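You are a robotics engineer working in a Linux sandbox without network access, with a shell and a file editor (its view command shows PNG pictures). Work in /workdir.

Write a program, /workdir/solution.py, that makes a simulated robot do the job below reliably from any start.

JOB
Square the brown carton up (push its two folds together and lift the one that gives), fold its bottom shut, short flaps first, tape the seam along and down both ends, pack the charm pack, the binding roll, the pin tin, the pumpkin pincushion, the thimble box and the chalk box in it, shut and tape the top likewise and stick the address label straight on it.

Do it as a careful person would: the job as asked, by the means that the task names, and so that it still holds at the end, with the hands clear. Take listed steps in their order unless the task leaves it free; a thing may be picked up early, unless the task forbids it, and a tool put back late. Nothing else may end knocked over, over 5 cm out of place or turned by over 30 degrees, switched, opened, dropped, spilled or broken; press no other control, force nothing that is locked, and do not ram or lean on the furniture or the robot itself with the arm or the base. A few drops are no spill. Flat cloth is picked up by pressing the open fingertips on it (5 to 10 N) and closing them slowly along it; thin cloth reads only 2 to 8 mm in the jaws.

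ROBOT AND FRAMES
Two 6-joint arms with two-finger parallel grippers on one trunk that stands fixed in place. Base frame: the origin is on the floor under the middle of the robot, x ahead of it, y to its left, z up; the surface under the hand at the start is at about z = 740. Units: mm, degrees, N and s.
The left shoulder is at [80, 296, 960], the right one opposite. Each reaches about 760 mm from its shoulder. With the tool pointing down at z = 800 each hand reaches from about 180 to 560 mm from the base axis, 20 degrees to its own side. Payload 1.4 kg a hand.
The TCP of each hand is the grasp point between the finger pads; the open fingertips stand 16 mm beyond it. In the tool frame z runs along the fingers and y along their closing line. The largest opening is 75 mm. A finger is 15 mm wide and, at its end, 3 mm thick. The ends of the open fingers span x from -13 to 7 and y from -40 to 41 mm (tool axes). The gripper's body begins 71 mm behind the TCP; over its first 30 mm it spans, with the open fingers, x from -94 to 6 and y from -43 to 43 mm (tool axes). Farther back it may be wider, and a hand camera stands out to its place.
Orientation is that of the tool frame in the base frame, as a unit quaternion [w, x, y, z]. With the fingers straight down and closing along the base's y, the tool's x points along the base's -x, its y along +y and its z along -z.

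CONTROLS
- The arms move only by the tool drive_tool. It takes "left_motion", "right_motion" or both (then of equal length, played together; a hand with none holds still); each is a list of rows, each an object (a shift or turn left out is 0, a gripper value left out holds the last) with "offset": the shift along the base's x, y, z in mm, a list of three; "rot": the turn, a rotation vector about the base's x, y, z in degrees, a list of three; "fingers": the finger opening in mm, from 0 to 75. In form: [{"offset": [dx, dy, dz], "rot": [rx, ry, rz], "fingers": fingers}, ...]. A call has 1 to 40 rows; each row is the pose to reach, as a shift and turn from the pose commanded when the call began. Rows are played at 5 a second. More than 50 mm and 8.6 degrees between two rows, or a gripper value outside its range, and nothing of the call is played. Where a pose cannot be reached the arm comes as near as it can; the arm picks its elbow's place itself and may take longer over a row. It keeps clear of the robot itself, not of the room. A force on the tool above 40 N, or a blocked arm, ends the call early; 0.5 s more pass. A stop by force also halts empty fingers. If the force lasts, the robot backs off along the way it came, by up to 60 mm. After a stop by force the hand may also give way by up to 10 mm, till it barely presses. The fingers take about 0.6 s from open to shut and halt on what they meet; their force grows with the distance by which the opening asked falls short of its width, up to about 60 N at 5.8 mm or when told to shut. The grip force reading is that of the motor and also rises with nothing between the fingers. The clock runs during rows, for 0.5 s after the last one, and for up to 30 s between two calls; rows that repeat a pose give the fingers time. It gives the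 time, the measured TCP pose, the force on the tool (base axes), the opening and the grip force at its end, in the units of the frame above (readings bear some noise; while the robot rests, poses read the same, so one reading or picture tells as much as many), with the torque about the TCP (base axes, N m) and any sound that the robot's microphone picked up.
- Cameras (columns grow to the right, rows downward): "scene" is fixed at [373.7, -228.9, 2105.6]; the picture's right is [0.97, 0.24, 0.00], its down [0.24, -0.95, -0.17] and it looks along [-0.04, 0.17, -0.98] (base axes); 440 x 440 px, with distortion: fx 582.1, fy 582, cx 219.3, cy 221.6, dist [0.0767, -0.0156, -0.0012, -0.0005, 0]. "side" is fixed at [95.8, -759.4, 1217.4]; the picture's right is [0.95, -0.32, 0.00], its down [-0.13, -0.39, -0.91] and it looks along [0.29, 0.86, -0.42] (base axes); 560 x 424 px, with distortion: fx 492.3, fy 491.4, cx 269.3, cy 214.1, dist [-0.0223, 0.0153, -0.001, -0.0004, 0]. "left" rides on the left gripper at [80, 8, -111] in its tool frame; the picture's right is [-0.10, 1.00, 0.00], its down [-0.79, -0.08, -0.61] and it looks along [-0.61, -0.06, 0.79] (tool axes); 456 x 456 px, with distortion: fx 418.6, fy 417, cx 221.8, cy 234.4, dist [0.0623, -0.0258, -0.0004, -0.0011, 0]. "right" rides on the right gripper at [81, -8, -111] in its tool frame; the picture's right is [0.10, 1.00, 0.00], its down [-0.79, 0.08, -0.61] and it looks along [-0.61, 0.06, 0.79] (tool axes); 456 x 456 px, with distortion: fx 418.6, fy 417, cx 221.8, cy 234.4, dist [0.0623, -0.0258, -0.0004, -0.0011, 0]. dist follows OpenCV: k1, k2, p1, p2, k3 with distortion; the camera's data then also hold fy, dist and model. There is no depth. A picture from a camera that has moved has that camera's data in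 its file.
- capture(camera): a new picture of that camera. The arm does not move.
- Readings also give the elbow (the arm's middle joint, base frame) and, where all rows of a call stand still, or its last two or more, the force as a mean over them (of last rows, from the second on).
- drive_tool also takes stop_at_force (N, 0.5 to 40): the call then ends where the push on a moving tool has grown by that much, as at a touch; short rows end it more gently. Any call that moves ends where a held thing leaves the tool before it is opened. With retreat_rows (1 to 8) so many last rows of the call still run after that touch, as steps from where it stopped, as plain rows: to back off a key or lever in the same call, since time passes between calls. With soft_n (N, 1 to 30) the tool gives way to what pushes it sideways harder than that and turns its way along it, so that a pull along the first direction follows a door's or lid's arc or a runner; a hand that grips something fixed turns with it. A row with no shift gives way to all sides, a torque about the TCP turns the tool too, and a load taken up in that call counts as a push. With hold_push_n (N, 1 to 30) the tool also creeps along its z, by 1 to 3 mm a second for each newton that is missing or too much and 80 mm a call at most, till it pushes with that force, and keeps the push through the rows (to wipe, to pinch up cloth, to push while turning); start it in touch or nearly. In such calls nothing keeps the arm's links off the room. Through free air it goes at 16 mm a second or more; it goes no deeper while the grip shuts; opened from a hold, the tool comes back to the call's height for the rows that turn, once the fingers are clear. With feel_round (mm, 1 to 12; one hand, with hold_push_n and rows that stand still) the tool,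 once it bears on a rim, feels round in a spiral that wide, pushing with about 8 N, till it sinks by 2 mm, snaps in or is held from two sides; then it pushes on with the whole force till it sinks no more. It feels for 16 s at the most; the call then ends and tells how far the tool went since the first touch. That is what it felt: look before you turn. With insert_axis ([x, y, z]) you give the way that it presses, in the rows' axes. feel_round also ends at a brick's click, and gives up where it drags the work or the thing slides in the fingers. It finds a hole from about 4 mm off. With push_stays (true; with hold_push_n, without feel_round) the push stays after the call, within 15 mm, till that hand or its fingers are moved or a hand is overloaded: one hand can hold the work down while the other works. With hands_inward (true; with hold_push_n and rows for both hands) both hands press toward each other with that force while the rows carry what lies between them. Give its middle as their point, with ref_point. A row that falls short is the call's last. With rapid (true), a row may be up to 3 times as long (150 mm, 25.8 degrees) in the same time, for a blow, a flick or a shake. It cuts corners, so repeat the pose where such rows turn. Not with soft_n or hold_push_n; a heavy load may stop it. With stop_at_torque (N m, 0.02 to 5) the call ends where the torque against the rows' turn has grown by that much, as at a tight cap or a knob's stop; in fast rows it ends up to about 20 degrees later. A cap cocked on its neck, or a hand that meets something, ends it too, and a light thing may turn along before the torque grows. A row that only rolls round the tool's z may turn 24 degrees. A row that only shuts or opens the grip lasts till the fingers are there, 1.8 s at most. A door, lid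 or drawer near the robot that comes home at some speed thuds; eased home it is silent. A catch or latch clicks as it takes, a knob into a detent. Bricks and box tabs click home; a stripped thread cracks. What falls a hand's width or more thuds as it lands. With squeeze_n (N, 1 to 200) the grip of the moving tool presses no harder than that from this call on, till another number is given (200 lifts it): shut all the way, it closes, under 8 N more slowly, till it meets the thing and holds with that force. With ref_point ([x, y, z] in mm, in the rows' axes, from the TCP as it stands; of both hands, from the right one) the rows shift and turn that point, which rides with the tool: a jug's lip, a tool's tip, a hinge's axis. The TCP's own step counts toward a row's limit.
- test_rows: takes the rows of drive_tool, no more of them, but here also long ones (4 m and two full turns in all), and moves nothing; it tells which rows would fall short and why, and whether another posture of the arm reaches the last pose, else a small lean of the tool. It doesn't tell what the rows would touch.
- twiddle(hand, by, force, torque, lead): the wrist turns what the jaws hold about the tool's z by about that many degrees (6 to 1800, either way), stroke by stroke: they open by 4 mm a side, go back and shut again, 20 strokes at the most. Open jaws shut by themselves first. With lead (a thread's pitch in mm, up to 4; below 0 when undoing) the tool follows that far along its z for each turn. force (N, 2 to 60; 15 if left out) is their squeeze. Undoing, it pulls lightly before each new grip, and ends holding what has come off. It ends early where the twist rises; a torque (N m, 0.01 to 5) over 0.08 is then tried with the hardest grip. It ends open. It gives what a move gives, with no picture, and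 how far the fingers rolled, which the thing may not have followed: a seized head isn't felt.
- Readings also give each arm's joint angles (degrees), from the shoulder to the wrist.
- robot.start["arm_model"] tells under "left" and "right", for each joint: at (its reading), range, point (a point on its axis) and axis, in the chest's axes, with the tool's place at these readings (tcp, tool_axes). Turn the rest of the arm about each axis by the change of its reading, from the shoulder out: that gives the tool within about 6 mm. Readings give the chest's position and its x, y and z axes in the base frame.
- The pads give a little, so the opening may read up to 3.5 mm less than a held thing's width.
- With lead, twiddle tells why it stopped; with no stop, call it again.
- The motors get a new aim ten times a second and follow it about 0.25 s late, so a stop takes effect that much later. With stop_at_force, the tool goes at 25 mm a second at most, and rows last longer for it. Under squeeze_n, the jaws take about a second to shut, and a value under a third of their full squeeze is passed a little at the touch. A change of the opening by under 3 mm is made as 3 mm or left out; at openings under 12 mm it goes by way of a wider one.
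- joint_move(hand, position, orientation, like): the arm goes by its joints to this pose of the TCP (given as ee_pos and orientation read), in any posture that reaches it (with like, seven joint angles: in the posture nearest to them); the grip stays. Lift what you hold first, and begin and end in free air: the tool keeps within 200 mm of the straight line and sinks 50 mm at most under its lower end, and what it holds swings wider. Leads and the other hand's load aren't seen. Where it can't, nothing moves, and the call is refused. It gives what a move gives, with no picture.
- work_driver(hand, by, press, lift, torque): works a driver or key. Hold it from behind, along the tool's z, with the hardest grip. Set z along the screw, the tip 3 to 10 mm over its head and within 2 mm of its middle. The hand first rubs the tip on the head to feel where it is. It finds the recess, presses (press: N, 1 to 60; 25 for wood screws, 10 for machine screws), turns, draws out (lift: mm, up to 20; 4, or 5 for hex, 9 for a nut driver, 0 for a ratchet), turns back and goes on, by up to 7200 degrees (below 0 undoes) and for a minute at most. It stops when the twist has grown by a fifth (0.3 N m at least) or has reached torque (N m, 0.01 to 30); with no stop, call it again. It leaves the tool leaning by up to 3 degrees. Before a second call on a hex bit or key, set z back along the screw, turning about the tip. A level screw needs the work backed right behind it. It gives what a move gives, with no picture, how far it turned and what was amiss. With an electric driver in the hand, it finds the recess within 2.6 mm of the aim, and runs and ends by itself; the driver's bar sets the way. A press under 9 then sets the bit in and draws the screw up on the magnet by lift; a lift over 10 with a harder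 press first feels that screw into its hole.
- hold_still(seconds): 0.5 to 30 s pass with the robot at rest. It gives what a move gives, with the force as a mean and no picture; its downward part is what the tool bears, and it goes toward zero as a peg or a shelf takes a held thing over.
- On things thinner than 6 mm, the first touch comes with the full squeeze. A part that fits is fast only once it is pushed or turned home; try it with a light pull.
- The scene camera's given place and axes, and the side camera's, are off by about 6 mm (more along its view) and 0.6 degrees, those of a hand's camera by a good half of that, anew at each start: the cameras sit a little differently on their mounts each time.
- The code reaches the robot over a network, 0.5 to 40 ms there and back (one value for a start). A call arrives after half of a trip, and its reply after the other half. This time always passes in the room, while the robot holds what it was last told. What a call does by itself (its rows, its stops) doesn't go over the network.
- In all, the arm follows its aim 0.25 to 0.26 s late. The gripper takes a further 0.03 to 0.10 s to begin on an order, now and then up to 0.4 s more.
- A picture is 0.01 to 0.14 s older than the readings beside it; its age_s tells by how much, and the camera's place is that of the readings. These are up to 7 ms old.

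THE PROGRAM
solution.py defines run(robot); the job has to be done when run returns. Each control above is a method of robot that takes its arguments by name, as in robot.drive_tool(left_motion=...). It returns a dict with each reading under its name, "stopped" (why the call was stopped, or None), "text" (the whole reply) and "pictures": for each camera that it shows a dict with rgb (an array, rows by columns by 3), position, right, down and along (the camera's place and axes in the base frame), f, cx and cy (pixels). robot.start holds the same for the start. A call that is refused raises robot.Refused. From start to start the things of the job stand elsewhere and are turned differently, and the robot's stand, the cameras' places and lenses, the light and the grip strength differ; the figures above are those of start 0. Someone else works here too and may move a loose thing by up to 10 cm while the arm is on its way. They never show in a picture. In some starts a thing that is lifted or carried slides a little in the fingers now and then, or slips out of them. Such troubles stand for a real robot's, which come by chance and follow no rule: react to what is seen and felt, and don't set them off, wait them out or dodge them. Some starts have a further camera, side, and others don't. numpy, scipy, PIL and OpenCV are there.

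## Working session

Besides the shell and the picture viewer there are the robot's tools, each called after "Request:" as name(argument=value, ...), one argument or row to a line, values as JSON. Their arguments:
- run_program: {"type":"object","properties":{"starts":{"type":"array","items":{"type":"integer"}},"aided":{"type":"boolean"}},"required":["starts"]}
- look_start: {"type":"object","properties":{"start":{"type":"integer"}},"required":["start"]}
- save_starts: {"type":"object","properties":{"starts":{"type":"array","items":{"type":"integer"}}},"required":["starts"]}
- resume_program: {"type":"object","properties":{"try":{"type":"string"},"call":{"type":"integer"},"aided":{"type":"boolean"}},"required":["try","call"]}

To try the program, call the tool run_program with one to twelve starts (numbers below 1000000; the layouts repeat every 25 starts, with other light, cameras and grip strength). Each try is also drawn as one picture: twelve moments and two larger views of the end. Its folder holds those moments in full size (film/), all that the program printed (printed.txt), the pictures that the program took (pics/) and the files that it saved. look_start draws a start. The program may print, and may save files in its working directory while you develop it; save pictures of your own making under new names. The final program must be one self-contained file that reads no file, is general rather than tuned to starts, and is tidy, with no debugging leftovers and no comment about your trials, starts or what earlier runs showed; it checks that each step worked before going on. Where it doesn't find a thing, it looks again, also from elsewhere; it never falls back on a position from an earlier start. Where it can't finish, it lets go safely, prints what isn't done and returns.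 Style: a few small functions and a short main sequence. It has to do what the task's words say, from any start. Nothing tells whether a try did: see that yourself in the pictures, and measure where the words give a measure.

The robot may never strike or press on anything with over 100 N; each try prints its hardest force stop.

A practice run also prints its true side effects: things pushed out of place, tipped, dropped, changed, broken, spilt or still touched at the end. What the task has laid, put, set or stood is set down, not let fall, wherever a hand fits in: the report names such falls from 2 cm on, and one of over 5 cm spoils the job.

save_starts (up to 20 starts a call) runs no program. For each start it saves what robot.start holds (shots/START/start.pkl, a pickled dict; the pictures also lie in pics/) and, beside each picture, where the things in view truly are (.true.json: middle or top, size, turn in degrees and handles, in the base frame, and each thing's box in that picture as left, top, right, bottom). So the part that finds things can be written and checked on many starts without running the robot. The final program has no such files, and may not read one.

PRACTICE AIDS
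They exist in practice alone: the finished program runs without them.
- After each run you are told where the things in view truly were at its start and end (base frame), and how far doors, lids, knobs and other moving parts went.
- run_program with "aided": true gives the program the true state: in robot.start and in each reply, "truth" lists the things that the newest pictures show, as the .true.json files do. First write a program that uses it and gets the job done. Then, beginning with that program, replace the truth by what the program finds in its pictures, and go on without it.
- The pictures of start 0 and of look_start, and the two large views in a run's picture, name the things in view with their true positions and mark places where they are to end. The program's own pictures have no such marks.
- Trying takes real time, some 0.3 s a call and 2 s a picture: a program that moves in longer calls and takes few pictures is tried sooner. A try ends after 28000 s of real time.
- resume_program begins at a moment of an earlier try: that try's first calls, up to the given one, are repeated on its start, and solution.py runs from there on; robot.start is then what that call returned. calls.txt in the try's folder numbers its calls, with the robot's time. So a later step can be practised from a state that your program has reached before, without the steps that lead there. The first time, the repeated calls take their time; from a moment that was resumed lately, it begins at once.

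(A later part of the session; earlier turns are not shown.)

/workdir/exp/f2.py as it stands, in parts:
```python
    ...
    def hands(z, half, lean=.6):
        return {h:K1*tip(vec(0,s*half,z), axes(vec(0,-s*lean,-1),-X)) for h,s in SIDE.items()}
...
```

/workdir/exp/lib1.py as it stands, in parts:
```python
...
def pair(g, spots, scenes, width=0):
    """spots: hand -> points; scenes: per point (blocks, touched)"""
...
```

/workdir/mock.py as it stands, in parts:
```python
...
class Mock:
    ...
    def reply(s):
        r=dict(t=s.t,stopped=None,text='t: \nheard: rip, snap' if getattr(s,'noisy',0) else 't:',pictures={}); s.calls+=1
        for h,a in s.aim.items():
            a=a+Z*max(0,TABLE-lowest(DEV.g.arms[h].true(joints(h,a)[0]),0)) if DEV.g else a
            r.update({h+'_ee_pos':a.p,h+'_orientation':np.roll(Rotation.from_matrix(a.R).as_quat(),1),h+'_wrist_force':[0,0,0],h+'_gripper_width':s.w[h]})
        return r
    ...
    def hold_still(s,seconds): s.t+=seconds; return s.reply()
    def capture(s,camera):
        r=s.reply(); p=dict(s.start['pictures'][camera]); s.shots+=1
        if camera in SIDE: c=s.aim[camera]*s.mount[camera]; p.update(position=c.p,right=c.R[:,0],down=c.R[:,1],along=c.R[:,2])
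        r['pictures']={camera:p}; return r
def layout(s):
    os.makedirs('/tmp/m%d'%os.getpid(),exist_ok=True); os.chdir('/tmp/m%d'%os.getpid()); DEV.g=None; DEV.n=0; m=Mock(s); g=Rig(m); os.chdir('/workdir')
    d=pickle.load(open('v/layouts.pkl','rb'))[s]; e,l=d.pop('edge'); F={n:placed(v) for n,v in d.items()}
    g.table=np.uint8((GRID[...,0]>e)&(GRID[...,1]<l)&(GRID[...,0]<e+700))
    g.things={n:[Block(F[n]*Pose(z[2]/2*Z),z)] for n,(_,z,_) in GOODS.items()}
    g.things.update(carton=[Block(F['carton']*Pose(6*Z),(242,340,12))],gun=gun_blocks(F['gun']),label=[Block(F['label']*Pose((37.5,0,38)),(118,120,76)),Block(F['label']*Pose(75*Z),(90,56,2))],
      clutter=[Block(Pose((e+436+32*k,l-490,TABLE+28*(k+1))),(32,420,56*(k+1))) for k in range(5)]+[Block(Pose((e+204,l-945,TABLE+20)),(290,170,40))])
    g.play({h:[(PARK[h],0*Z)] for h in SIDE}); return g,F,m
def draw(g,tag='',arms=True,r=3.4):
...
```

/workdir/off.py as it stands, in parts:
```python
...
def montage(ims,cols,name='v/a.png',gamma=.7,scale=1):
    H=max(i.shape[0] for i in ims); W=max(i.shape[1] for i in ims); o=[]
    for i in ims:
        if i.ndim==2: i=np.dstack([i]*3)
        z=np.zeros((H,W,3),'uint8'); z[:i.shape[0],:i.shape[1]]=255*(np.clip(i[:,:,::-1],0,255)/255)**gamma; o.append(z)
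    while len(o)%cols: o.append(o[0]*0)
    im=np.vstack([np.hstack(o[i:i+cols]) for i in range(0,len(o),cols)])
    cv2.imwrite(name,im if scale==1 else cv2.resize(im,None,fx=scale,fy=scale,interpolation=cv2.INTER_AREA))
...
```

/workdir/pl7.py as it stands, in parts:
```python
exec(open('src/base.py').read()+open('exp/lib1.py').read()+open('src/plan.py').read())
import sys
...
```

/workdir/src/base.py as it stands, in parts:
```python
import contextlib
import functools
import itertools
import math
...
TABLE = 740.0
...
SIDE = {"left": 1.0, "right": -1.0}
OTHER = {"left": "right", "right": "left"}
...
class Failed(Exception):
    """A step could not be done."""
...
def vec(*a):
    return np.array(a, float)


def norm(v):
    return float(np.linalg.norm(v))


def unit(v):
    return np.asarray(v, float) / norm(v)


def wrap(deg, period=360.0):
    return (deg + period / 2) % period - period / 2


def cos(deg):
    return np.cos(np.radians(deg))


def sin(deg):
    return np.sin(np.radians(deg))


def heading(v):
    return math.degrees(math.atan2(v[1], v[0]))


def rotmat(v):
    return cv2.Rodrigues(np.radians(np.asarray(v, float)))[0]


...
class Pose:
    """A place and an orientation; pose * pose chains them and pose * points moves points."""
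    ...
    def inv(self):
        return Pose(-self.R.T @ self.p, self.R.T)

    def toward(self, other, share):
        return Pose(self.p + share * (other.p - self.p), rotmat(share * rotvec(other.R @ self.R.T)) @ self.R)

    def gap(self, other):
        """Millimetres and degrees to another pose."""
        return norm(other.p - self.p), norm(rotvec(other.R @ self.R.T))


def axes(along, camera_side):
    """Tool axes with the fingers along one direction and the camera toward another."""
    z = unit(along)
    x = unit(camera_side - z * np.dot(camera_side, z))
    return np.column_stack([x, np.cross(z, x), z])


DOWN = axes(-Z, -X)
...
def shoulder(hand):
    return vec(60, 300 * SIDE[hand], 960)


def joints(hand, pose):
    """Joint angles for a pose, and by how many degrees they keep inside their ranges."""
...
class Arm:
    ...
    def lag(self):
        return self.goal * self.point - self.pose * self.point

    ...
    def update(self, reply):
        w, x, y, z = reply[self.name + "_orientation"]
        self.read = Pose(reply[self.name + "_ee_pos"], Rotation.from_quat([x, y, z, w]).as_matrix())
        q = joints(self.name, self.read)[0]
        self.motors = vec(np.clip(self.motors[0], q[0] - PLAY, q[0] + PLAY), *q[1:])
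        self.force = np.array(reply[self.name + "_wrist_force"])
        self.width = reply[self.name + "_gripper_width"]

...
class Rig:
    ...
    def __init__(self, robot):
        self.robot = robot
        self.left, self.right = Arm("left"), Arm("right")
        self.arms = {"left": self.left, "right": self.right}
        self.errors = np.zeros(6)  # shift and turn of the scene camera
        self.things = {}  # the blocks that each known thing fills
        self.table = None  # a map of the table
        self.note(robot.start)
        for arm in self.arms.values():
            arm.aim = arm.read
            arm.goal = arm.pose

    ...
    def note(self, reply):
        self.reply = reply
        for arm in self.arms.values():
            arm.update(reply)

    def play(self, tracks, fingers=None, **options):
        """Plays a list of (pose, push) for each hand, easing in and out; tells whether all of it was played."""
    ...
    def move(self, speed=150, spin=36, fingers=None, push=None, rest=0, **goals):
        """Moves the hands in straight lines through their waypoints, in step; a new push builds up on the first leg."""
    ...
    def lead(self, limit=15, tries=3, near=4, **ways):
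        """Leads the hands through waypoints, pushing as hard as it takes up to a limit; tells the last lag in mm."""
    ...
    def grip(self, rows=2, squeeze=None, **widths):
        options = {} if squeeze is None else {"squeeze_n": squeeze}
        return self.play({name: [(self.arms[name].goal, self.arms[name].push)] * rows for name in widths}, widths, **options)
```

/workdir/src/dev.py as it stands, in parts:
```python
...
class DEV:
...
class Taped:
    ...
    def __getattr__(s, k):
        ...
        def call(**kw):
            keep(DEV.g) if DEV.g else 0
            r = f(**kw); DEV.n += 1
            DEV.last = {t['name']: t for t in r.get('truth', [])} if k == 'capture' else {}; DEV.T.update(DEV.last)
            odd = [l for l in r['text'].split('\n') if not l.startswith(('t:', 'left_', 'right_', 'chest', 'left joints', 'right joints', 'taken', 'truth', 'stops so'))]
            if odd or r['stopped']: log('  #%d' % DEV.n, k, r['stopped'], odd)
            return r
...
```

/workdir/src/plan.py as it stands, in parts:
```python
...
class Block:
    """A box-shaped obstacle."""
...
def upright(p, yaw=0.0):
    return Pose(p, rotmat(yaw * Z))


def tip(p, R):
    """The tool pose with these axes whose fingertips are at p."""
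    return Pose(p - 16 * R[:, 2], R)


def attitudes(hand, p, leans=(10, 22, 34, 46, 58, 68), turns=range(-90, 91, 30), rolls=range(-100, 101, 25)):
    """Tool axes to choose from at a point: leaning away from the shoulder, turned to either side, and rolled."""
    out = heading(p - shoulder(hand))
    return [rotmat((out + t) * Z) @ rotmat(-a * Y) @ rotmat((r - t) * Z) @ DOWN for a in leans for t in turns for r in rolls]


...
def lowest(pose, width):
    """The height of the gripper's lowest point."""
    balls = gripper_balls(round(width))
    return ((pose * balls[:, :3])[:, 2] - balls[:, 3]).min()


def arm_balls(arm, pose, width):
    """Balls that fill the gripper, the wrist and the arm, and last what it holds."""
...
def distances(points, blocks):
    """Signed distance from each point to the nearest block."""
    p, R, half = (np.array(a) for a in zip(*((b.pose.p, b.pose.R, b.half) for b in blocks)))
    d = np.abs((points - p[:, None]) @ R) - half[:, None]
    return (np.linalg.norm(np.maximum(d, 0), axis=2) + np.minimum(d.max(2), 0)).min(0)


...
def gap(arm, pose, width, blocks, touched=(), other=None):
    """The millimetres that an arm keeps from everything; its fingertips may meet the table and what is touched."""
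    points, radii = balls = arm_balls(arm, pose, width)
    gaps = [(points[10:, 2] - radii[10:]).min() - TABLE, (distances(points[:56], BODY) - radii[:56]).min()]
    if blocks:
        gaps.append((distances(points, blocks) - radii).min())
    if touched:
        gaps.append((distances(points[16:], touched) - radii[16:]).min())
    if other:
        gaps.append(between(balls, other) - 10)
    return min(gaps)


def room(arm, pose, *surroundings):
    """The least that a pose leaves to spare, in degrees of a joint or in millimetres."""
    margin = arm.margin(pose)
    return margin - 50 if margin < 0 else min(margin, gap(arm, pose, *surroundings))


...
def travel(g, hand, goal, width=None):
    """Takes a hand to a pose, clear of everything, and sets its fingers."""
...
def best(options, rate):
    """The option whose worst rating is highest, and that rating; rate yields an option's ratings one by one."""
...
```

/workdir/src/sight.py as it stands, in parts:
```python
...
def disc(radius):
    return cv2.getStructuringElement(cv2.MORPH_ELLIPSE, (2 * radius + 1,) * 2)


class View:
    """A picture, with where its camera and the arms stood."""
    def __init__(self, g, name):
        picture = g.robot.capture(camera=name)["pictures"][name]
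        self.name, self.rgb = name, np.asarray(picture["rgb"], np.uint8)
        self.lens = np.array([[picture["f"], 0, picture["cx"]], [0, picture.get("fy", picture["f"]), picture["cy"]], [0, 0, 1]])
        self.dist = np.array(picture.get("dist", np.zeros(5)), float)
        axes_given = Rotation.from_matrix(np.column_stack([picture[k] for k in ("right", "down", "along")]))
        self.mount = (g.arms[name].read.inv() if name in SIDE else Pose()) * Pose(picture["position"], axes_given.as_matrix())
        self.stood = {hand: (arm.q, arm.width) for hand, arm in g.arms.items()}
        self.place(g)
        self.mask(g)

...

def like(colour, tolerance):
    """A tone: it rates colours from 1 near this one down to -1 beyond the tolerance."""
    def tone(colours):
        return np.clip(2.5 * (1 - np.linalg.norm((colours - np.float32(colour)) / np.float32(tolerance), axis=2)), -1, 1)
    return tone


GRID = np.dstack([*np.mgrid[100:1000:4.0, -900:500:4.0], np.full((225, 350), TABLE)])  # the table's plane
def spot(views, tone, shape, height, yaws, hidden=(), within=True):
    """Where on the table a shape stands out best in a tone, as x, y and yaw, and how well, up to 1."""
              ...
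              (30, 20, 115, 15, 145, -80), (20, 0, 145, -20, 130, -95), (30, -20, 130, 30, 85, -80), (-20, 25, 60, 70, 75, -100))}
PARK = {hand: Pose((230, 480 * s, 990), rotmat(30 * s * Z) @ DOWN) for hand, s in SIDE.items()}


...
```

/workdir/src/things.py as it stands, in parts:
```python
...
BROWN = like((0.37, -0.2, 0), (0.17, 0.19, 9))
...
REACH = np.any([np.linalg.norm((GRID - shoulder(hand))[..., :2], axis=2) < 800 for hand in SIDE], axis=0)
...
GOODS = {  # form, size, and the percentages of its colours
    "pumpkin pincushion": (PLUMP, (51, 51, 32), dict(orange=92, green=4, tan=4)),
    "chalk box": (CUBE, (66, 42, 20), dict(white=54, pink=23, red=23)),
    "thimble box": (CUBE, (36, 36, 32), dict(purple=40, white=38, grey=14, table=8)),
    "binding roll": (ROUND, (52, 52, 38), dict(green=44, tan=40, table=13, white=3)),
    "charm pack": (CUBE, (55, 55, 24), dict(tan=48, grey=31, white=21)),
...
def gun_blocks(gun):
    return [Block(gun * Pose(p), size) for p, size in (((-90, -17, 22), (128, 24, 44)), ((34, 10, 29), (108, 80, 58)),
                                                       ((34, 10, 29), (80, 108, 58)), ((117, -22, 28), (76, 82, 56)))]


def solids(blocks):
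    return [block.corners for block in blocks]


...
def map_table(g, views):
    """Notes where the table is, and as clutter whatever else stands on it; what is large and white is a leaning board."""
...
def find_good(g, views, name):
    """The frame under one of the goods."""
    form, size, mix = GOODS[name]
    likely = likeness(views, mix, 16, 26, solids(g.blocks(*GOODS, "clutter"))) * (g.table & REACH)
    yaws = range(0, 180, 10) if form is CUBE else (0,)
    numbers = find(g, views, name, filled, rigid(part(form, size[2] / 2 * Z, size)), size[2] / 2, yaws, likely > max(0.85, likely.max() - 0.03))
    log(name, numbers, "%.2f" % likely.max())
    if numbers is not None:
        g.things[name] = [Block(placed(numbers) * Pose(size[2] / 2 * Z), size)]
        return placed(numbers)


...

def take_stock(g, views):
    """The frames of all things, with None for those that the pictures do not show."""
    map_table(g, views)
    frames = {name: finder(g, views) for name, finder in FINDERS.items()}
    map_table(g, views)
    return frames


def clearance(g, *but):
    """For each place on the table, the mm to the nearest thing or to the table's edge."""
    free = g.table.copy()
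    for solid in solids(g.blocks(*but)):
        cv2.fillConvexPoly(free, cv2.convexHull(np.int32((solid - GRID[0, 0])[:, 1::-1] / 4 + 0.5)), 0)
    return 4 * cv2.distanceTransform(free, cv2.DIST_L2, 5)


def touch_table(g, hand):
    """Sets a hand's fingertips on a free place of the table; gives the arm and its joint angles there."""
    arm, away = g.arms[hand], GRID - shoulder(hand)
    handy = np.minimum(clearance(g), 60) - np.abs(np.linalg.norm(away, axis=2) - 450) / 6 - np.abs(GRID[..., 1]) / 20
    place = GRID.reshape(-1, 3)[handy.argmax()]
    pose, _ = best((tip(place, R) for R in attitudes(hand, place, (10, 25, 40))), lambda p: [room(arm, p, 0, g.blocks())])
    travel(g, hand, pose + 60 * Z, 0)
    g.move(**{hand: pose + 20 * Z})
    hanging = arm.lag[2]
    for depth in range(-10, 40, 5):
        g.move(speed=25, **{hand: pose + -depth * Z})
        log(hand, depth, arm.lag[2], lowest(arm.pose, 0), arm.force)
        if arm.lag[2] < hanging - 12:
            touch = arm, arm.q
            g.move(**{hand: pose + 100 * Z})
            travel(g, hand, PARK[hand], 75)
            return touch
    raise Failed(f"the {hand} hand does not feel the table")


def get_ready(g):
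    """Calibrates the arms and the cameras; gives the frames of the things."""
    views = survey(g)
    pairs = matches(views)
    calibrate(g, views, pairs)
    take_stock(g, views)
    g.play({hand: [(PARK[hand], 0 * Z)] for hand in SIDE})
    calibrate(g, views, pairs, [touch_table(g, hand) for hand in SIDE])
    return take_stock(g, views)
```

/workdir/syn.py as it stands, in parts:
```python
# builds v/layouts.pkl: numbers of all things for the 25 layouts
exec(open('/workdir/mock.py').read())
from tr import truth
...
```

```bash
cd /workdir
cat > src/carton.py <<'E'


# ---------------------------------------------------------------- the carton

FAR, LEFT, NEAR, RIGHT = range(4)  # its walls and flaps; far and near are the long ones


@dataclasses.dataclass
class Carton:
    """The opened carton. Its rim frame lies in the end that is worked on: z out of it, x through the far wall."""
    rim: Pose
    skew: float = 0  # degrees out of square
    flaps: tuple = (0, 0, 0, 0)  # how far those at the rim are folded in
    foot: float = 0  # and those at the other end

    def but(self, **changes):
        return dataclasses.replace(self, **changes)

    @property
    def height(self):
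        return 104 + 68 * cos(self.foot)

    def hinge(self, k):
        """The frame on a flap's crease, with x outward."""
        s = 1 if k < 2 else -1
        if k % 2:
            return self.rim * upright((0, 102 * s, -4), 90 * k + self.skew)
        return self.rim * upright(72 * s * vec(cos(self.skew), sin(self.skew), 0), 90 * k)

    def flap(self, k, angle):
        return self.hinge(k) * Pose(R=rotmat(-angle * Y))

    def blocks(self):
        blocks = []
        for k, angle in enumerate(self.flaps):
            hinge, wide, deep = self.hinge(k), (200, 140)[k % 2], (102, 94)[k % 2]
            blocks += [Block(hinge * Pose(-deep / 2 * Z), (4, wide + 4, deep)),
                       Block(hinge * Pose(R=rotmat(-angle * Y)) * Pose(35 * Z), (4, wide - 2, 70)),
                       Block(hinge * Pose(-deep * Z, rotmat(self.foot * Y)) * Pose(-35 * Z), (4, wide - 2, 70))]
        return blocks

    def changed(self, numbers):
        """The carton shifted and turned on the table, skewed, and with its flaps folded further."""
        x, y, yaw, skew, *folds = numbers
        middle = self.rim * (-51 * Z)
        sink = 72 * (cos(self.skew + skew) - cos(self.skew)) * self.rim.R[2, 0]
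        return self.but(rim=upright(middle + (x, y, sink), yaw) * (self.rim + -middle), skew=self.skew + skew, flaps=np.add(self.flaps, folds))

    def leaning(self, turn, lean):
        """Tool axes that lean from upright toward a heading in the rim frame."""
        return self.rim.R @ rotmat(turn * Z) @ rotmat(-lean * Y) @ DOWN


def believe(g, carton):
    g.carton, g.things["carton"] = carton, carton.blocks()
    return carton


def track(g, *guesses, hands=SIDE, skew=4, flaps=8):
    """Looks at the carton and fits each guess to the pictures; gives the best."""
    believe(g, guesses[0])
    views = []
    for turn in (0, 45, -45):
        views += look(g, guesses[0].rim * (-40 * Z), hands, turn)
        hidden, fits = solids(g.blocks("carton", "clutter")), []
        for carton in guesses:
            for spread, grain in (((40, 40, 15, skew, 0, 0, 0, 0), 3), ((5, 5, 3, skew / 2, *[flaps] * 4), 0.8)):
                numbers, contrast = fit(views, BROWN, lambda n: solids(carton.changed(n).blocks()), np.zeros(8), spread, hidden, grain)
                carton = carton.changed(numbers)
            fits.append((contrast, carton))
        contrast, carton = max(fits, key=lambda pair: pair[0])
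        state(g, "track %s skew %.0f flaps %s %s" % (DEV.off(carton), carton.skew, np.round(carton.flaps), ["%.2f" % f[0] for f in fits]))
        if contrast > 0.25:
            return believe(g, carton)
    raise Failed("the carton is not to be seen")


def tube(flat, angle):
    """The carton that lies where the flat one did, with its short walls raised by an angle."""
    return Carton(flat * Pose((-51, 70 - 72 * cos(angle), 2 + 72 * sin(angle)), rotmat(-90 * Y)), angle - 90)


def work_spot(g):
    """The free place on the table where both hands can best work on the carton, with its seam toward the left shoulder."""
    handy = 3 * np.minimum(clearance(g, "carton", "gun", brink=40), 150) - np.linalg.norm(GRID - (410, -160, TABLE), axis=2)
    place = GRID.reshape(-1, 3)[handy.argmax()]
    return upright(place, heading(shoulder("left") - place) - 96)


# ---------------------------------------------------------------- squaring up

def at_folds(flat, x, lean, lift=0, height=6):
    """The hands at the two folds of the flat carton, the right one on its arc as that fold rises by an angle."""
    left = tip(vec(x, 173, 3.5), axes(vec(0, -sin(lean), -cos(lean)), -X))
    radius = np.interp(lift, (30, 60), (140, 132))
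    right = tip(vec(x, -36 - radius * cos(lift), height + 1.5 + radius * sin(lift)), axes(vec(0, 0.15, -1), Y))
    return dict(left=flat * left, right=flat * right)


def astride(flat, angle):
    """The right hand with its open fingers on either side of the raised fold."""
    R = axes(vec(0, sin(80 - angle / 2), -cos(80 - angle / 2)), -X)
    return flat * Pose(vec(0, -25 - 140 * cos(angle), 6 + 140 * sin(angle)) + 6 * R[:, 2], R)


def footprint(block, radius=12):
    """Balls along the edges of a block's lower face."""
    rim = [(s, t, -1) for s in np.linspace(-1, 1, 15) for t in (-1, 1)]
    return block.pose * (np.vstack([rim, np.array(rim)[:, (1, 0, 2)]]) * (block.half - radius)), radius


def apart(balls, blocks):
    return (distances(balls[0], blocks) - balls[1]).min()


def plan_squaring(g, flat):
    """Where the flat carton is to lie, where along its folds the hands push, and how far the left one leans."""
    blocks = g.blocks("carton")
    crowding = apart(footprint(Block(flat, (242, 340, 0))), blocks)

    def rate(option):
        cost, there, x, lean = option
        yield 12 - cost / 30
        yield 50 * on_table(g, there * vec((-60, -170, 0), (-60, 185, 0))) - 30
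        yield from (apart(footprint(Block(flat.toward(there, s), (242, 340, 0))), blocks) - min(crowding - 12, 0) for s in (1, 0.6, 0.3))
        yield apart((there * np.array([(u, 172 + v, v) for u in range(-120, 121, 20) for v in (35, 70)]), 0), blocks) + 5
        for hand, pose in at_folds(there, x, lean).items():
            yield room(g.arms[hand], pose + 8 * SIDE[hand] * there.R[:, 1] + 2 * Z, 20 * (hand == "right"), blocks)
        yield from (room(g.right, astride(there, angle), 60, blocks) for angle in (40, 135))

    moves = [(norm((x, y, 2.5 * yaw)) + 60 * bool(x or y or yaw), Pose(flat.p + (x, y, 0), rotmat(yaw * Z) @ flat.R))
             for x in range(-120, 121, 20) for y in range(-105, 106, 15) for yaw in range(-80, 81, 8) if abs(heading(flat.R[:, 0]) + yaw) < 32]
    options = [(cost + abs(x) / 2 + 2 * (39 - lean), there, x, lean) for cost, there in moves for x in (0, -30, 30) for lean in (39, 28)]
    option, rating = best(sorted(options, key=lambda option: option[0]), rate)
    log("squaring", option[1].p - flat.p, option[1].gap(flat)[1], *option[2:], rating)
    return (*option[1:], rating)


def drag(g, frame, there, points, force=5):
    """Slides a thing along the table under the fingertips of both hands."""
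    frames = [frame.toward(there, share) for share in np.linspace(0, 1, 6)]
    ways = {}
    for hand, point in zip(SIDE, points):
        options = [[tip(f * point, rotmat(heading(f * point - shoulder(hand)) * Z) @ rotmat(-lean * Y) @ DOWN) for f in frames] for lean in (20, 30, 40, 50)]
        ways[hand] = choose(g, hand, options, 0, "carton")
        travel(g, hand, ways[hand][0] + 40 * Z, 0)
    g.move(speed=80, **{hand: way[0] for hand, way in ways.items()})
    g.move(push=dict.fromkeys(SIDE, -force * Z), **{hand: way[0] for hand, way in ways.items()})
    g.move(speed=50, push={hand: force * (0.4 * unit(way[-1].p - way[0].p) - Z) for hand, way in ways.items()}, **ways)
    g.move(speed=80, **{hand: [g.arms[hand].pose, way[-1] + 60 * Z] for hand, way in ways.items()})


def raise_fold(g, flat, x, lean, height):
    """Pushes the two folds together and lifts the right one; the left hand stays at its fold."""
    across = flat.R[:, 1]
    start = at_folds(flat, x, lean, 0, height)
    for hand, s in SIDE.items():
        travel(g, hand, start[hand] + 8 * s * across + 70 * Z, 20 * (hand == "right"))
    g.move(speed=80, **{hand: start[hand] + 8 * s * across + 8 * Z for hand, s in SIDE.items()})
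    g.lead(limit=3, near=1, right=[start["right"] + -8 * across])
    g.move(speed=30, push=dict(left=-2 * Z, right=g.right.push), left=[start["left"] + 8 * across, start["left"]], right=start["right"])
    state(g, "at folds")
    g.move(push=dict(left=-18 * across - 5.5 * Z, right=18 * across), **start)
    state(g, "pushed", True)
    g.move(speed=30, push=dict(right=18 * across), right=at_folds(flat, x, lean, 12)["right"])
    state(g, "lifted")
    for angles, force in (((20, 30), 6), ((45, 60, 75, 90), 2), ((70, 50), 0.5)):
        g.move(speed=50, push=dict(left=-force * across - 4 * Z, right=force * across),
               left=start["left"], right=[at_folds(flat, x, lean, angle)["right"] for angle in angles])
        state(g, "a%d" % angles[-1])
    g.move(speed=80, right=[g.right.goal + -45 * across, g.right.goal + (60 * Z - 60 * across)])


def overfold(g, carton):
    """Leads the raised fold on past upright, so far that the carton springs back to square."""
    flat = carton.rim * tube(Pose(), carton.skew + 90).rim.inv()
    first, across = carton.skew + 90, flat.R[:, 1]
    travel(g, "right", astride(flat, first) * Pose(-55 * Z), 60)
    g.move(speed=60, right=astride(flat, first))
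    g.play(dict(right=[(astride(flat, angle), 2.5 * across - np.interp(angle, (70, 100), (0, 6)) * Z) for angle in np.linspace(first, 100, 12)]))
    g.move(push=dict(right=across - 8 * Z), right=astride(flat, 100), left=g.left.goal)
    state(g, "astride", True)
    g.move(left=[g.left.goal + (15 * across + 30 * Z), g.left.goal + (110 * across + 130 * Z)])
    park(g, "left")
    g.move(speed=60, push=dict(right=-4 * Z), right=[astride(flat, angle) for angle in (115, 130, 145)])
    state(g, "over", True)
    g.move(speed=60, right=[astride(flat, 120), astride(flat, 100) + 40 * Z, astride(flat, 90) + 80 * Z])


def square_up(g):
    """Opens the flat carton into a square tube."""
    heights = itertools.cycle((6, 4, 8, 2))
    for _ in range(9):
        flat = locate(g, "carton")
        there, x, lean, rating = plan_squaring(g, flat)
        if rating < 4 and make_room(g, flat):
            continue
        if there.gap(flat) > (1, 0) or there.gap(flat)[1] > 1:
            drag(g, flat, there, vec((0, 110, 11), (0, -110, 13)))
            g.frames["carton"] = there
            continue
        raise_fold(g, flat, x, lean, next(heights))
        carton = track(g, tube(flat, 45), tube(flat, 4), hands=["right"], skew=10, flaps=0)
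        if carton.skew > -70:
            overfold(g, carton)
            carton = track(g, tube(flat, 88), skew=10, flaps=0)
            check(abs(carton.skew) < 15, "the carton does not stay square")
            return
        g.move(left=g.left.goal + 80 * Z)
    raise Failed("the carton does not open")


# ---------------------------------------------------------------- standing up and turning over

def stand_up(g, spot):
    """Raises the lying carton by its upper flap and stands it on a spot."""
    carton = g.carton
    body = Pose((74, 0, carton.height))
    start, end = carton.rim * (Pose(R=rotmat(-90 * Y)) * body).inv(), spot * Pose(-74 * X)

    def way(slant, camera):
        R = axes(vec(0, sin(slant), -cos(slant)), camera * vec(0, cos(slant), sin(slant)))

        def hold(ground, tilt, deep=28, ahead=0, up=0):
            return ground * Pose(R=rotmat((tilt - 90) * Y)) * body * Pose((72, 0, 70), rotmat(ahead * Y)) * tip(vec(up, 0, -deep), R)

        return [hold(start, 0, -25, 30, 8), hold(start, 0, 25, 30, 10), hold(start, 15, 27, 15, 23), hold(start, 30),
                *(hold(start.toward(end, s) + 12 * Z, 30 + 42 * s) for s in (0, 0.33, 0.67, 1)), hold(end + Z, 72),
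                hold(end, 90, 22, -18, -5), hold(end, 90, 22, -18, -5) + 45 * Z]

    def rate(option):
        hand, slant, poses = option
        yield 30 - abs(slant) / 4
        yield from (room(g.arms[hand], p, 50, g.blocks("carton"), carton.blocks()[3:] if k < 2 else ()) for k, p in enumerate(poses))

    (hand, slant, poses), rating = best(((hand, slant, way(slant, camera)) for slant in range(-60, 61, 10) for camera in (1, -1) for hand in SIDE), rate)
    log("stand", hand, slant, rating)
    check(rating > 0, "no hand can raise the carton")
    park(g, OTHER[hand])
    travel(g, hand, poses[0], 50)
    g.move(speed=60, **{hand: poses[1:4]})
    g.grip(rows=4, squeeze=30, **{hand: 0})
    state(g, "gripped", True)
    check(g.arms[hand].width > 1, "the flap is not in the fingers")
    g.move(speed=80, **{hand: poses[4:9]})
    g.grip(**{hand: 35})
    g.move(speed=60, **{hand: poses[9:]})
    return track(g, carton.but(rim=spot + carton.height * Z))
E
python3 - <<'E'
s=open('src/base.py').read()
s=s.replace("import functools\n","import dataclasses\nimport functools\n")
s=s.replace("        self.table = None","        self.frames = {}  # where each was last seen\n        self.carton = None\n        self.table = None")
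open('src/base.py','w').write(s)
s=open('src/plan.py').read()
s=s.replace("gaps = [(points[10:, 2] - radii[10:]).min() - TABLE,","gaps = [(points[10:, 2] - radii[10:]).min() + 8 - TABLE,")
s+='''

def choose(g, hand, ways, width, *touched):
    """Of some ways, the best ones first, one that the hand can follow clear of all but the things that it is to touch."""
    arm, other = g.arms[hand], g.arms[OTHER[hand]]
    surroundings = g.blocks(*touched), [b for name in touched for b in g.things[name]], arm_balls(other, other.pose, other.width)

    def rate(option):
        yield 15 - 8 * option[0] / len(ways)
        yield from (room(arm, pose, width, *surroundings) for pose in option[1])

    (number, way), rating = best(enumerate(ways), rate)
    log("chose", number, "of", len(ways), rating)
    check(rating > -3, f"the {hand} hand has no room at {np.round(way[0].p)}")
    return way


PARK = {hand: Pose((230, 480 * s, 990), rotmat(30 * s * Z) @ DOWN) for hand, s in SIDE.items()}


def park(g, *hands):
    for hand in hands or SIDE:
        if g.arms[hand].goal.gap(PARK[hand])[0] > 20:
            travel(g, hand, PARK[hand])
'''
open('src/plan.py','w').write(s)
s=open('src/sight.py').read()
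s=s.replace("PARK = {hand: Pose((230, 480 * s, 990), rotmat(30 * s * Z) @ DOWN) for hand, s in SIDE.items()}\n","")
s=s.replace('''def like(colour''','''def look(g, point, hands=SIDE, turn=0, distance=380):
    """Pictures of a point from above and from the hands, each from its own side or from so many degrees further round."""
    views = []
    for hand in hands:
        arm, other = g.arms[hand], g.arms[OTHER[hand]]
        surroundings = g.blocks(), (), arm_balls(other, other.pose, other.width)
        sight = vec(-sin(27), 0, cos(27))
        wanted = rotmat((heading(point - shoulder(hand)) + turn - 12 * SIDE[hand]) * Z) @ vec(cos(48), 0, -sin(48))

        def rate(pose):
            yield 25 - 20 * norm(pose.R @ sight - wanted) - norm(joints(hand, pose)[0] - arm.motors) / 40
            yield room(arm, pose, 75, *surroundings)

        options = [Pose(point - R @ (distance * sight + (80, 0, -111)), R) for R in attitudes(hand, point, (20, 35, 50, 65, 80))]
        travel(g, hand, best(options, rate)[0])
        g.robot.hold_still(seconds=0.5)
        views.append(View(g, hand))
    return [View(g, "scene")] + views


def like(colour''',1).replace('''        picture = g.robot.capture(camera=name)["pictures"][name]
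''','''        g.note(g.robot.capture(camera=name))
        picture = g.reply["pictures"][name]
''')
open('src/sight.py','w').write(s)
s=open('src/things.py').read()
a=s.index('def take_stock'); b=s.index('def touch_table')
s=s[:a]+'''def take_stock(g, views):
    """Notes the frames of all things, with None for those that the pictures do not show."""
    map_table(g, views)
    g.frames = {name: finder(g, views) for name, finder in FINDERS.items()}
    map_table(g, views)


def locate(g, name, hands=SIDE):
    """Looks for a thing where it was last seen, then from other sides and all over the table; gives its frame."""
    table = GRID[g.table & REACH > 0]
    last = table.mean(0) if g.frames[name] is None else g.frames[name].p
    views = []
    for point, turn in [(last, 0), (last, 40), *((vec(table[:, 0].min() + 200, y, TABLE), 0) for y in (200, -100, -400))]:
        views += look(g, point, SIDE if views else hands, turn)
        frame = FINDERS[name](g, views)
        if frame is not None:
            g.frames[name] = frame
            return frame
    raise Failed(f"the {name} is not to be seen")


def on_table(g, points):
    i, j = np.int32((points - GRID[0, 0])[:, :2].T / 4 + 0.5)
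    return g.table[i.clip(0, len(GRID) - 1), j.clip(0, GRID.shape[1] - 1)].all()


def clearance(g, *but, brink=0):
    """For each place, the mm to the nearest thing, or to so far beyond the table's edge."""
    free = cv2.dilate(g.table, disc(brink // 4))
    for solid in solids(g.blocks(*but)):
        cv2.fillConvexPoly(free, cv2.convexHull(np.int32((solid - GRID[0, 0])[:, 1::-1] / 4 + 0.5)), 0)
    return 4 * cv2.distanceTransform(free, cv2.DIST_L2, 5)


'''+s[b:]
s=s.replace("        log(hand, depth, arm.lag[2], lowest(arm.pose, 0), arm.force)\n","").replace("    return take_stock(g, views)","    take_stock(g, views)").replace("cameras; gives the frames of the things.","cameras, and finds the things.")
s=s.replace('''    log(name, numbers, "%.2f" % likely.max())\n''','')
open('src/things.py','w').write(s)
s=open('src/dev.py').read()
s+='''def _off(c):
    m = c.rim * (-51 * Z); W = [t['centre'] for n, t in DEV.fresh.items() if n == 'brown carton' or n.endswith('wall')]
    B = np.array([b.pose.p for b in c.blocks()[::3]]); e = [B[cdist([w], B).argmin()] - w for w in W]
    t = DEV.fresh.get('brown carton'); y = heading(c.rim.R[:, 1])
    return '%s yaw %.0f err %s %s' % (np.round(m), y - 90, np.mean(e, 0) if e else '', '%.1f' % wrap(y - t['yaw'], 180) if t else '')
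DEV.off = _off; DEV.fresh = {}
'''
s=s.replace("DEV.T.update(DEV.last)","DEV.T.update(DEV.last); DEV.seen = {n: (t, i) for n, (t, i) in getattr(DEV, 'seen', {}).items() if i > DEV.n - 7}; DEV.seen.update({n: (t, DEV.n) for n, t in DEV.last.items()}); DEV.fresh = {n: t for n, (t, i) in DEV.seen.items()}")
open('src/dev.py','w').write(s)
E
cat > dry.py <<'E'
# dry run of exp steps on synthetic layouts: python3 dry.py 'code' layouts...
exec(open('/workdir/mock.py').read())
import traceback, multiprocessing
def log(*a):
    if a and not str(a[0]).startswith(('#','  #')): OUT.append(re.sub(r'\[ +','[',re.sub(r' +',' ',' '.join('%.0f'%x if isinstance(x,float) else str(x) for x in a))))
def fit(views,tone,shape,start,spread,hidden=(),grain=1): shape(start); return np.array(start,float),1.
def state(*a,**k): pass
View.mask=lambda v,g:0
_check=check
def check(c,t):
    if not c and ('room' in t or 'no hand' in t): _check(c,t)
def _finder(name,g,views):
    f=g.frames[name]
    if name=='carton': g.things[name]=[Block(f*Pose(6*Z),(242,340,12))]
    if name=='gun': g.things[name]=gun_blocks(f)
    if name in GOODS: z=GOODS[name][1]; g.things[name]=[Block(f*Pose(z[2]/2*Z),z)]
    return f
FINDERS={n:functools.partial(_finder,n) for n in FINDERS}
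if 'make_room' not in globals():
    def make_room(g,f): log('ROOM')
if os.path.exists('dry_extra.py'): exec(open('dry_extra.py').read())
def one(s):
    global OUT,PICS
    OUT=[]; PICS=[]; g,F,m=layout(s); g.frames=F; m.noisy=1; t0=time.time()
    try: exec(sys.argv[1],globals(),dict(g=g,F=F,s=s))
    except Failed as e: OUT.append('FAILED %s in %s'%(e,[f.name for f in traceback.extract_tb(e.__traceback__)][2:])); PICS.append(draw(g,s))
    except Exception: OUT.append(traceback.format_exc()[-700:])
    return '%d: %s (%ds, %d calls, %d pics, cpu %d)'%(s,'; '.join(OUT),m.t,m.calls,m.shots,time.time()-t0),PICS
ims=[]
for o,p in multiprocessing.Pool(2).imap(one,[int(a) for a in sys.argv[2:]] or range(25)): print(o,flush=True); ims+=p
if ims: montage(ims,4,gamma=1)
E
python3 dry.py 'square_up(g); w=work_spot(g); log(w.p[:2]); stand_up(g,w)'
```

```text
0: squaring [-20. 0. 0.] 8 0 39 9; chose 0 of 4 15; chose 0 of 4 2; squaring [0. 0. 0.] 0 -30 28 11; [408. -160.]; stand right -10 -10; FAILED no hand can raise the carton in ['stand_up', 'check', 'check'] (93s, 53 calls, 11 pics, cpu 1)
1: squaring [-100. 0. 0.] 56 -30 39 4; ROOM; chose 1 of 4 13; chose 2 of 4 11; squaring [0. 0. 0.] 0 -30 39 9; [424. -160.]; stand right -10 17 (127s, 68 calls, 14 pics, cpu 3)
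2: squaring [-60. 30. 0.] 16 -30 28 6; chose 2 of 4 6; chose 0 of 4 15; squaring [0. 0. 0.] 0 -30 28 6; FAILED the right hand cannot get to [ 395. -397.  871.] in ['square_up', 'overfold', 'travel'] (68s, 38 calls, 8 pics, cpu 3)
3: squaring [-80. -15. 0.] 8 0 28 -1; ROOM; chose 2 of 4 11; chose 0 of 4 15; squaring [0. 0. 0.] 0 0 28 -1; ROOM; FAILED the right hand cannot get to [ 395. -424.  871.] in ['square_up', 'overfold', 'travel'] (67s, 38 calls, 8 pics, cpu 5)
4: squaring [-40. -15. 0.] 0 -30 39 8; chose 0 of 4 15; chose 0 of 4 15; squaring [-40. 15. 0.] 0 0 39 8; chose 0 of 4 15; chose 0 of 4 -1; squaring [-20. 0. 0.] 0 0 39 9; chose 0 of 4 15; chose 2 of 4 -12; FAILED the right hand has no room at [ 308. -305.  765.] in ['square_up', 'drag', 'choose', 'check', 'check'] (48s, 37 calls, 9 pics, cpu 1)
5: squaring [-20. 45. 0.] 24 0 39 7; chose 1 of 4 11; chose 0 of 4 15; squaring [-20. 0. 0.] 0 0 39 9; chose 1 of 4 13; chose 0 of 4 15; squaring [0. 0. 0.] 0 0 39 10; [388. -208.]; stand left -60 6 (146s, 80 calls, 17 pics, cpu 2)
6: squaring [-20. 0. 0.] 8 30 28 8; chose 1 of 4 13; chose 0 of 4 15; squaring [0. 0. 0.] 0 30 28 9; [424. -160.]; stand right -10 17 (130s, 68 calls, 14 pics, cpu 2)
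7: squaring [0. -15. 0.] 16 0 28 8; chose 0 of 4 15; chose 0 of 4 14; squaring [0. 0. 0.] 0 -30 28 11; [408. -160.]; stand left -50 -6; FAILED no hand can raise the carton in ['stand_up', 'check', 'check'] (92s, 53 calls, 11 pics, cpu 1)
8: squaring [-40. -15. 0.] 16 -30 39 8; chose 1 of 4 13; chose 0 of 4 15; squaring [-20. 0. 0.] 8 -30 39 9; chose 1 of 4 13; chose 0 of 4 15; squaring [0. 0. 0.] 0 -30 28 9; [432. -160.]; stand right -10 16 (151s, 81 calls, 17 pics, cpu 2)
9: squaring [-20. 0. 0.] 8 0 28 7; chose 1 of 4 13; chose 0 of 4 5; squaring [0. 0. 0.] 0 0 28 7; [412. -216.]; stand right -10 9 (134s, 68 calls, 14 pics, cpu 3)
10: squaring [-20. 0. 0.] 16 0 39 9; chose 1 of 4 13; chose 0 of 4 15; squaring [0. 15. 0.] 0 0 39 10; chose 1 of 4 13; chose 0 of 4 15; squaring [0. 0. 0.] 0 0 39 12; [408. -160.]; stand right -10 19 (150s, 81 calls, 17 pics, cpu 1)
11: squaring [-20. 0. 0.] 8 0 39 8; chose 0 of 4 15; chose 0 of 4 -10; FAILED the right hand has no room at [ 338. -328.  768.] in ['square_up', 'drag', 'choose', 'check', 'check'] (14s, 10 calls, 3 pics, cpu 0)
12: squaring [-20. 0. 0.] 8 0 28 8; chose 1 of 4 13; chose 0 of 4 15; squaring [0. 0. 0.] 0 0 28 10; [408. -160.]; stand left -60 12 (124s, 67 calls, 14 pics, cpu 1)
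13: squaring [-20. -15. 0.] 8 -30 39 8; chose 0 of 4 15; chose 0 of 4 15; squaring [0. 0. 0.] 0 -30 39 11; [408. -160.]; stand right 30 -2; FAILED no hand can raise the carton in ['stand_up', 'check', 'check'] (89s, 53 calls, 11 pics, cpu 1)
14: squaring [0. 0. 0.] 16 0 28 8; chose 0 of 4 15; chose 0 of 4 15; squaring [-20. 0. 0.] 0 30 28 8; chose 0 of 4 15; chose 0 of 4 15; squaring [0. 0. 0.] 0 30 28 8; [408. -164.]; stand left -60 -16; FAILED no hand can raise the carton in ['stand_up', 'check', 'check'] (112s, 66 calls, 14 pics, cpu 1)
15: squaring [-60. 90. 0.] 8 -30 39 6; chose 3 of 4 9; chose 0 of 4 15; squaring [0. 0. 0.] 0 -30 28 8; [384. -208.]; stand left -60 13 (130s, 67 calls, 14 pics, cpu 4)
16: squaring [-20. 0. 0.] 8 -30 28 8; chose 1 of 4 13; chose 0 of 4 15; squaring [0. 0. 0.] 0 -30 28 9; [428. -176.]; stand right -10 18 (130s, 68 calls, 14 pics, cpu 1)
17: squaring [-40. 0. 0.] 40 0 39 6; chose 1 of 4 11; chose 0 of 4 15; squaring [-40. 0. 0.] 0 0 39 8; chose 1 of 4 11; chose 0 of 4 1; squaring [-20. 0. 0.] 0 30 39 9; chose 1 of 4 13; chose 2 of 4 -12; FAILED the right hand has no room at [ 303. -390.  765.] in ['square_up', 'drag', 'choose', 'check', 'check'] (54s, 37 calls, 9 pics, cpu 2)
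18: squaring [0. -15. 0.] 16 0 28 8; chose 1 of 4 13; chose 2 of 4 -12; FAILED the right hand has no room at [ 319. -373.  765.] in ['square_up', 'drag', 'choose', 'check', 'check'] (14s, 10 calls, 3 pics, cpu 0)
19: squaring [20. 30. 0.] 16 0 39 8; chose 0 of 4 15; chose 0 of 4 15; squaring [0. 0. 0.] 0 0 39 10; [408. -160.]; stand right 10 17 (126s, 68 calls, 14 pics, cpu 1)
20: squaring [0. 0. 0.] 0 -30 39 11; [408. -160.]; stand left -60 14 (103s, 54 calls, 11 pics, cpu 1)
21: squaring [0. 30. 0.] 8 -30 39 8; chose 2 of 4 11; chose 0 of 4 15; squaring [-20. 15. 0.] 8 -30 39 8; chose 1 of 4 13; chose 0 of 4 15; squaring [0. 0. 0.] 0 -30 39 9; [428. -172.]; stand right -10 18 (152s, 81 calls, 17 pics, cpu 1)
22: squaring [-20. 60. 0.] 8 0 39 4; ROOM; chose 2 of 4 11; chose 0 of 4 15; squaring [0. 0. 0.] 0 0 39 4; ROOM; [488. -164.]; stand left -60 15 (125s, 67 calls, 14 pics, cpu 5)
23: squaring [-60. 15. 0.] 24 0 39 4; ROOM; chose 0 of 4 15; chose 0 of 4 15; squaring [0. 0. 0.] 0 0 39 12; [408. -160.]; stand right 0 19 (127s, 68 calls, 14 pics, cpu 3)
24: squaring [0. -15. 0.] 24 0 39 8; chose 0 of 4 15; chose 0 of 4 15; squaring [0. 0. 0.] 0 0 39 12; [408. -160.]; stand right -10 17 (125s, 68 calls, 14 pics, cpu 1)
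```

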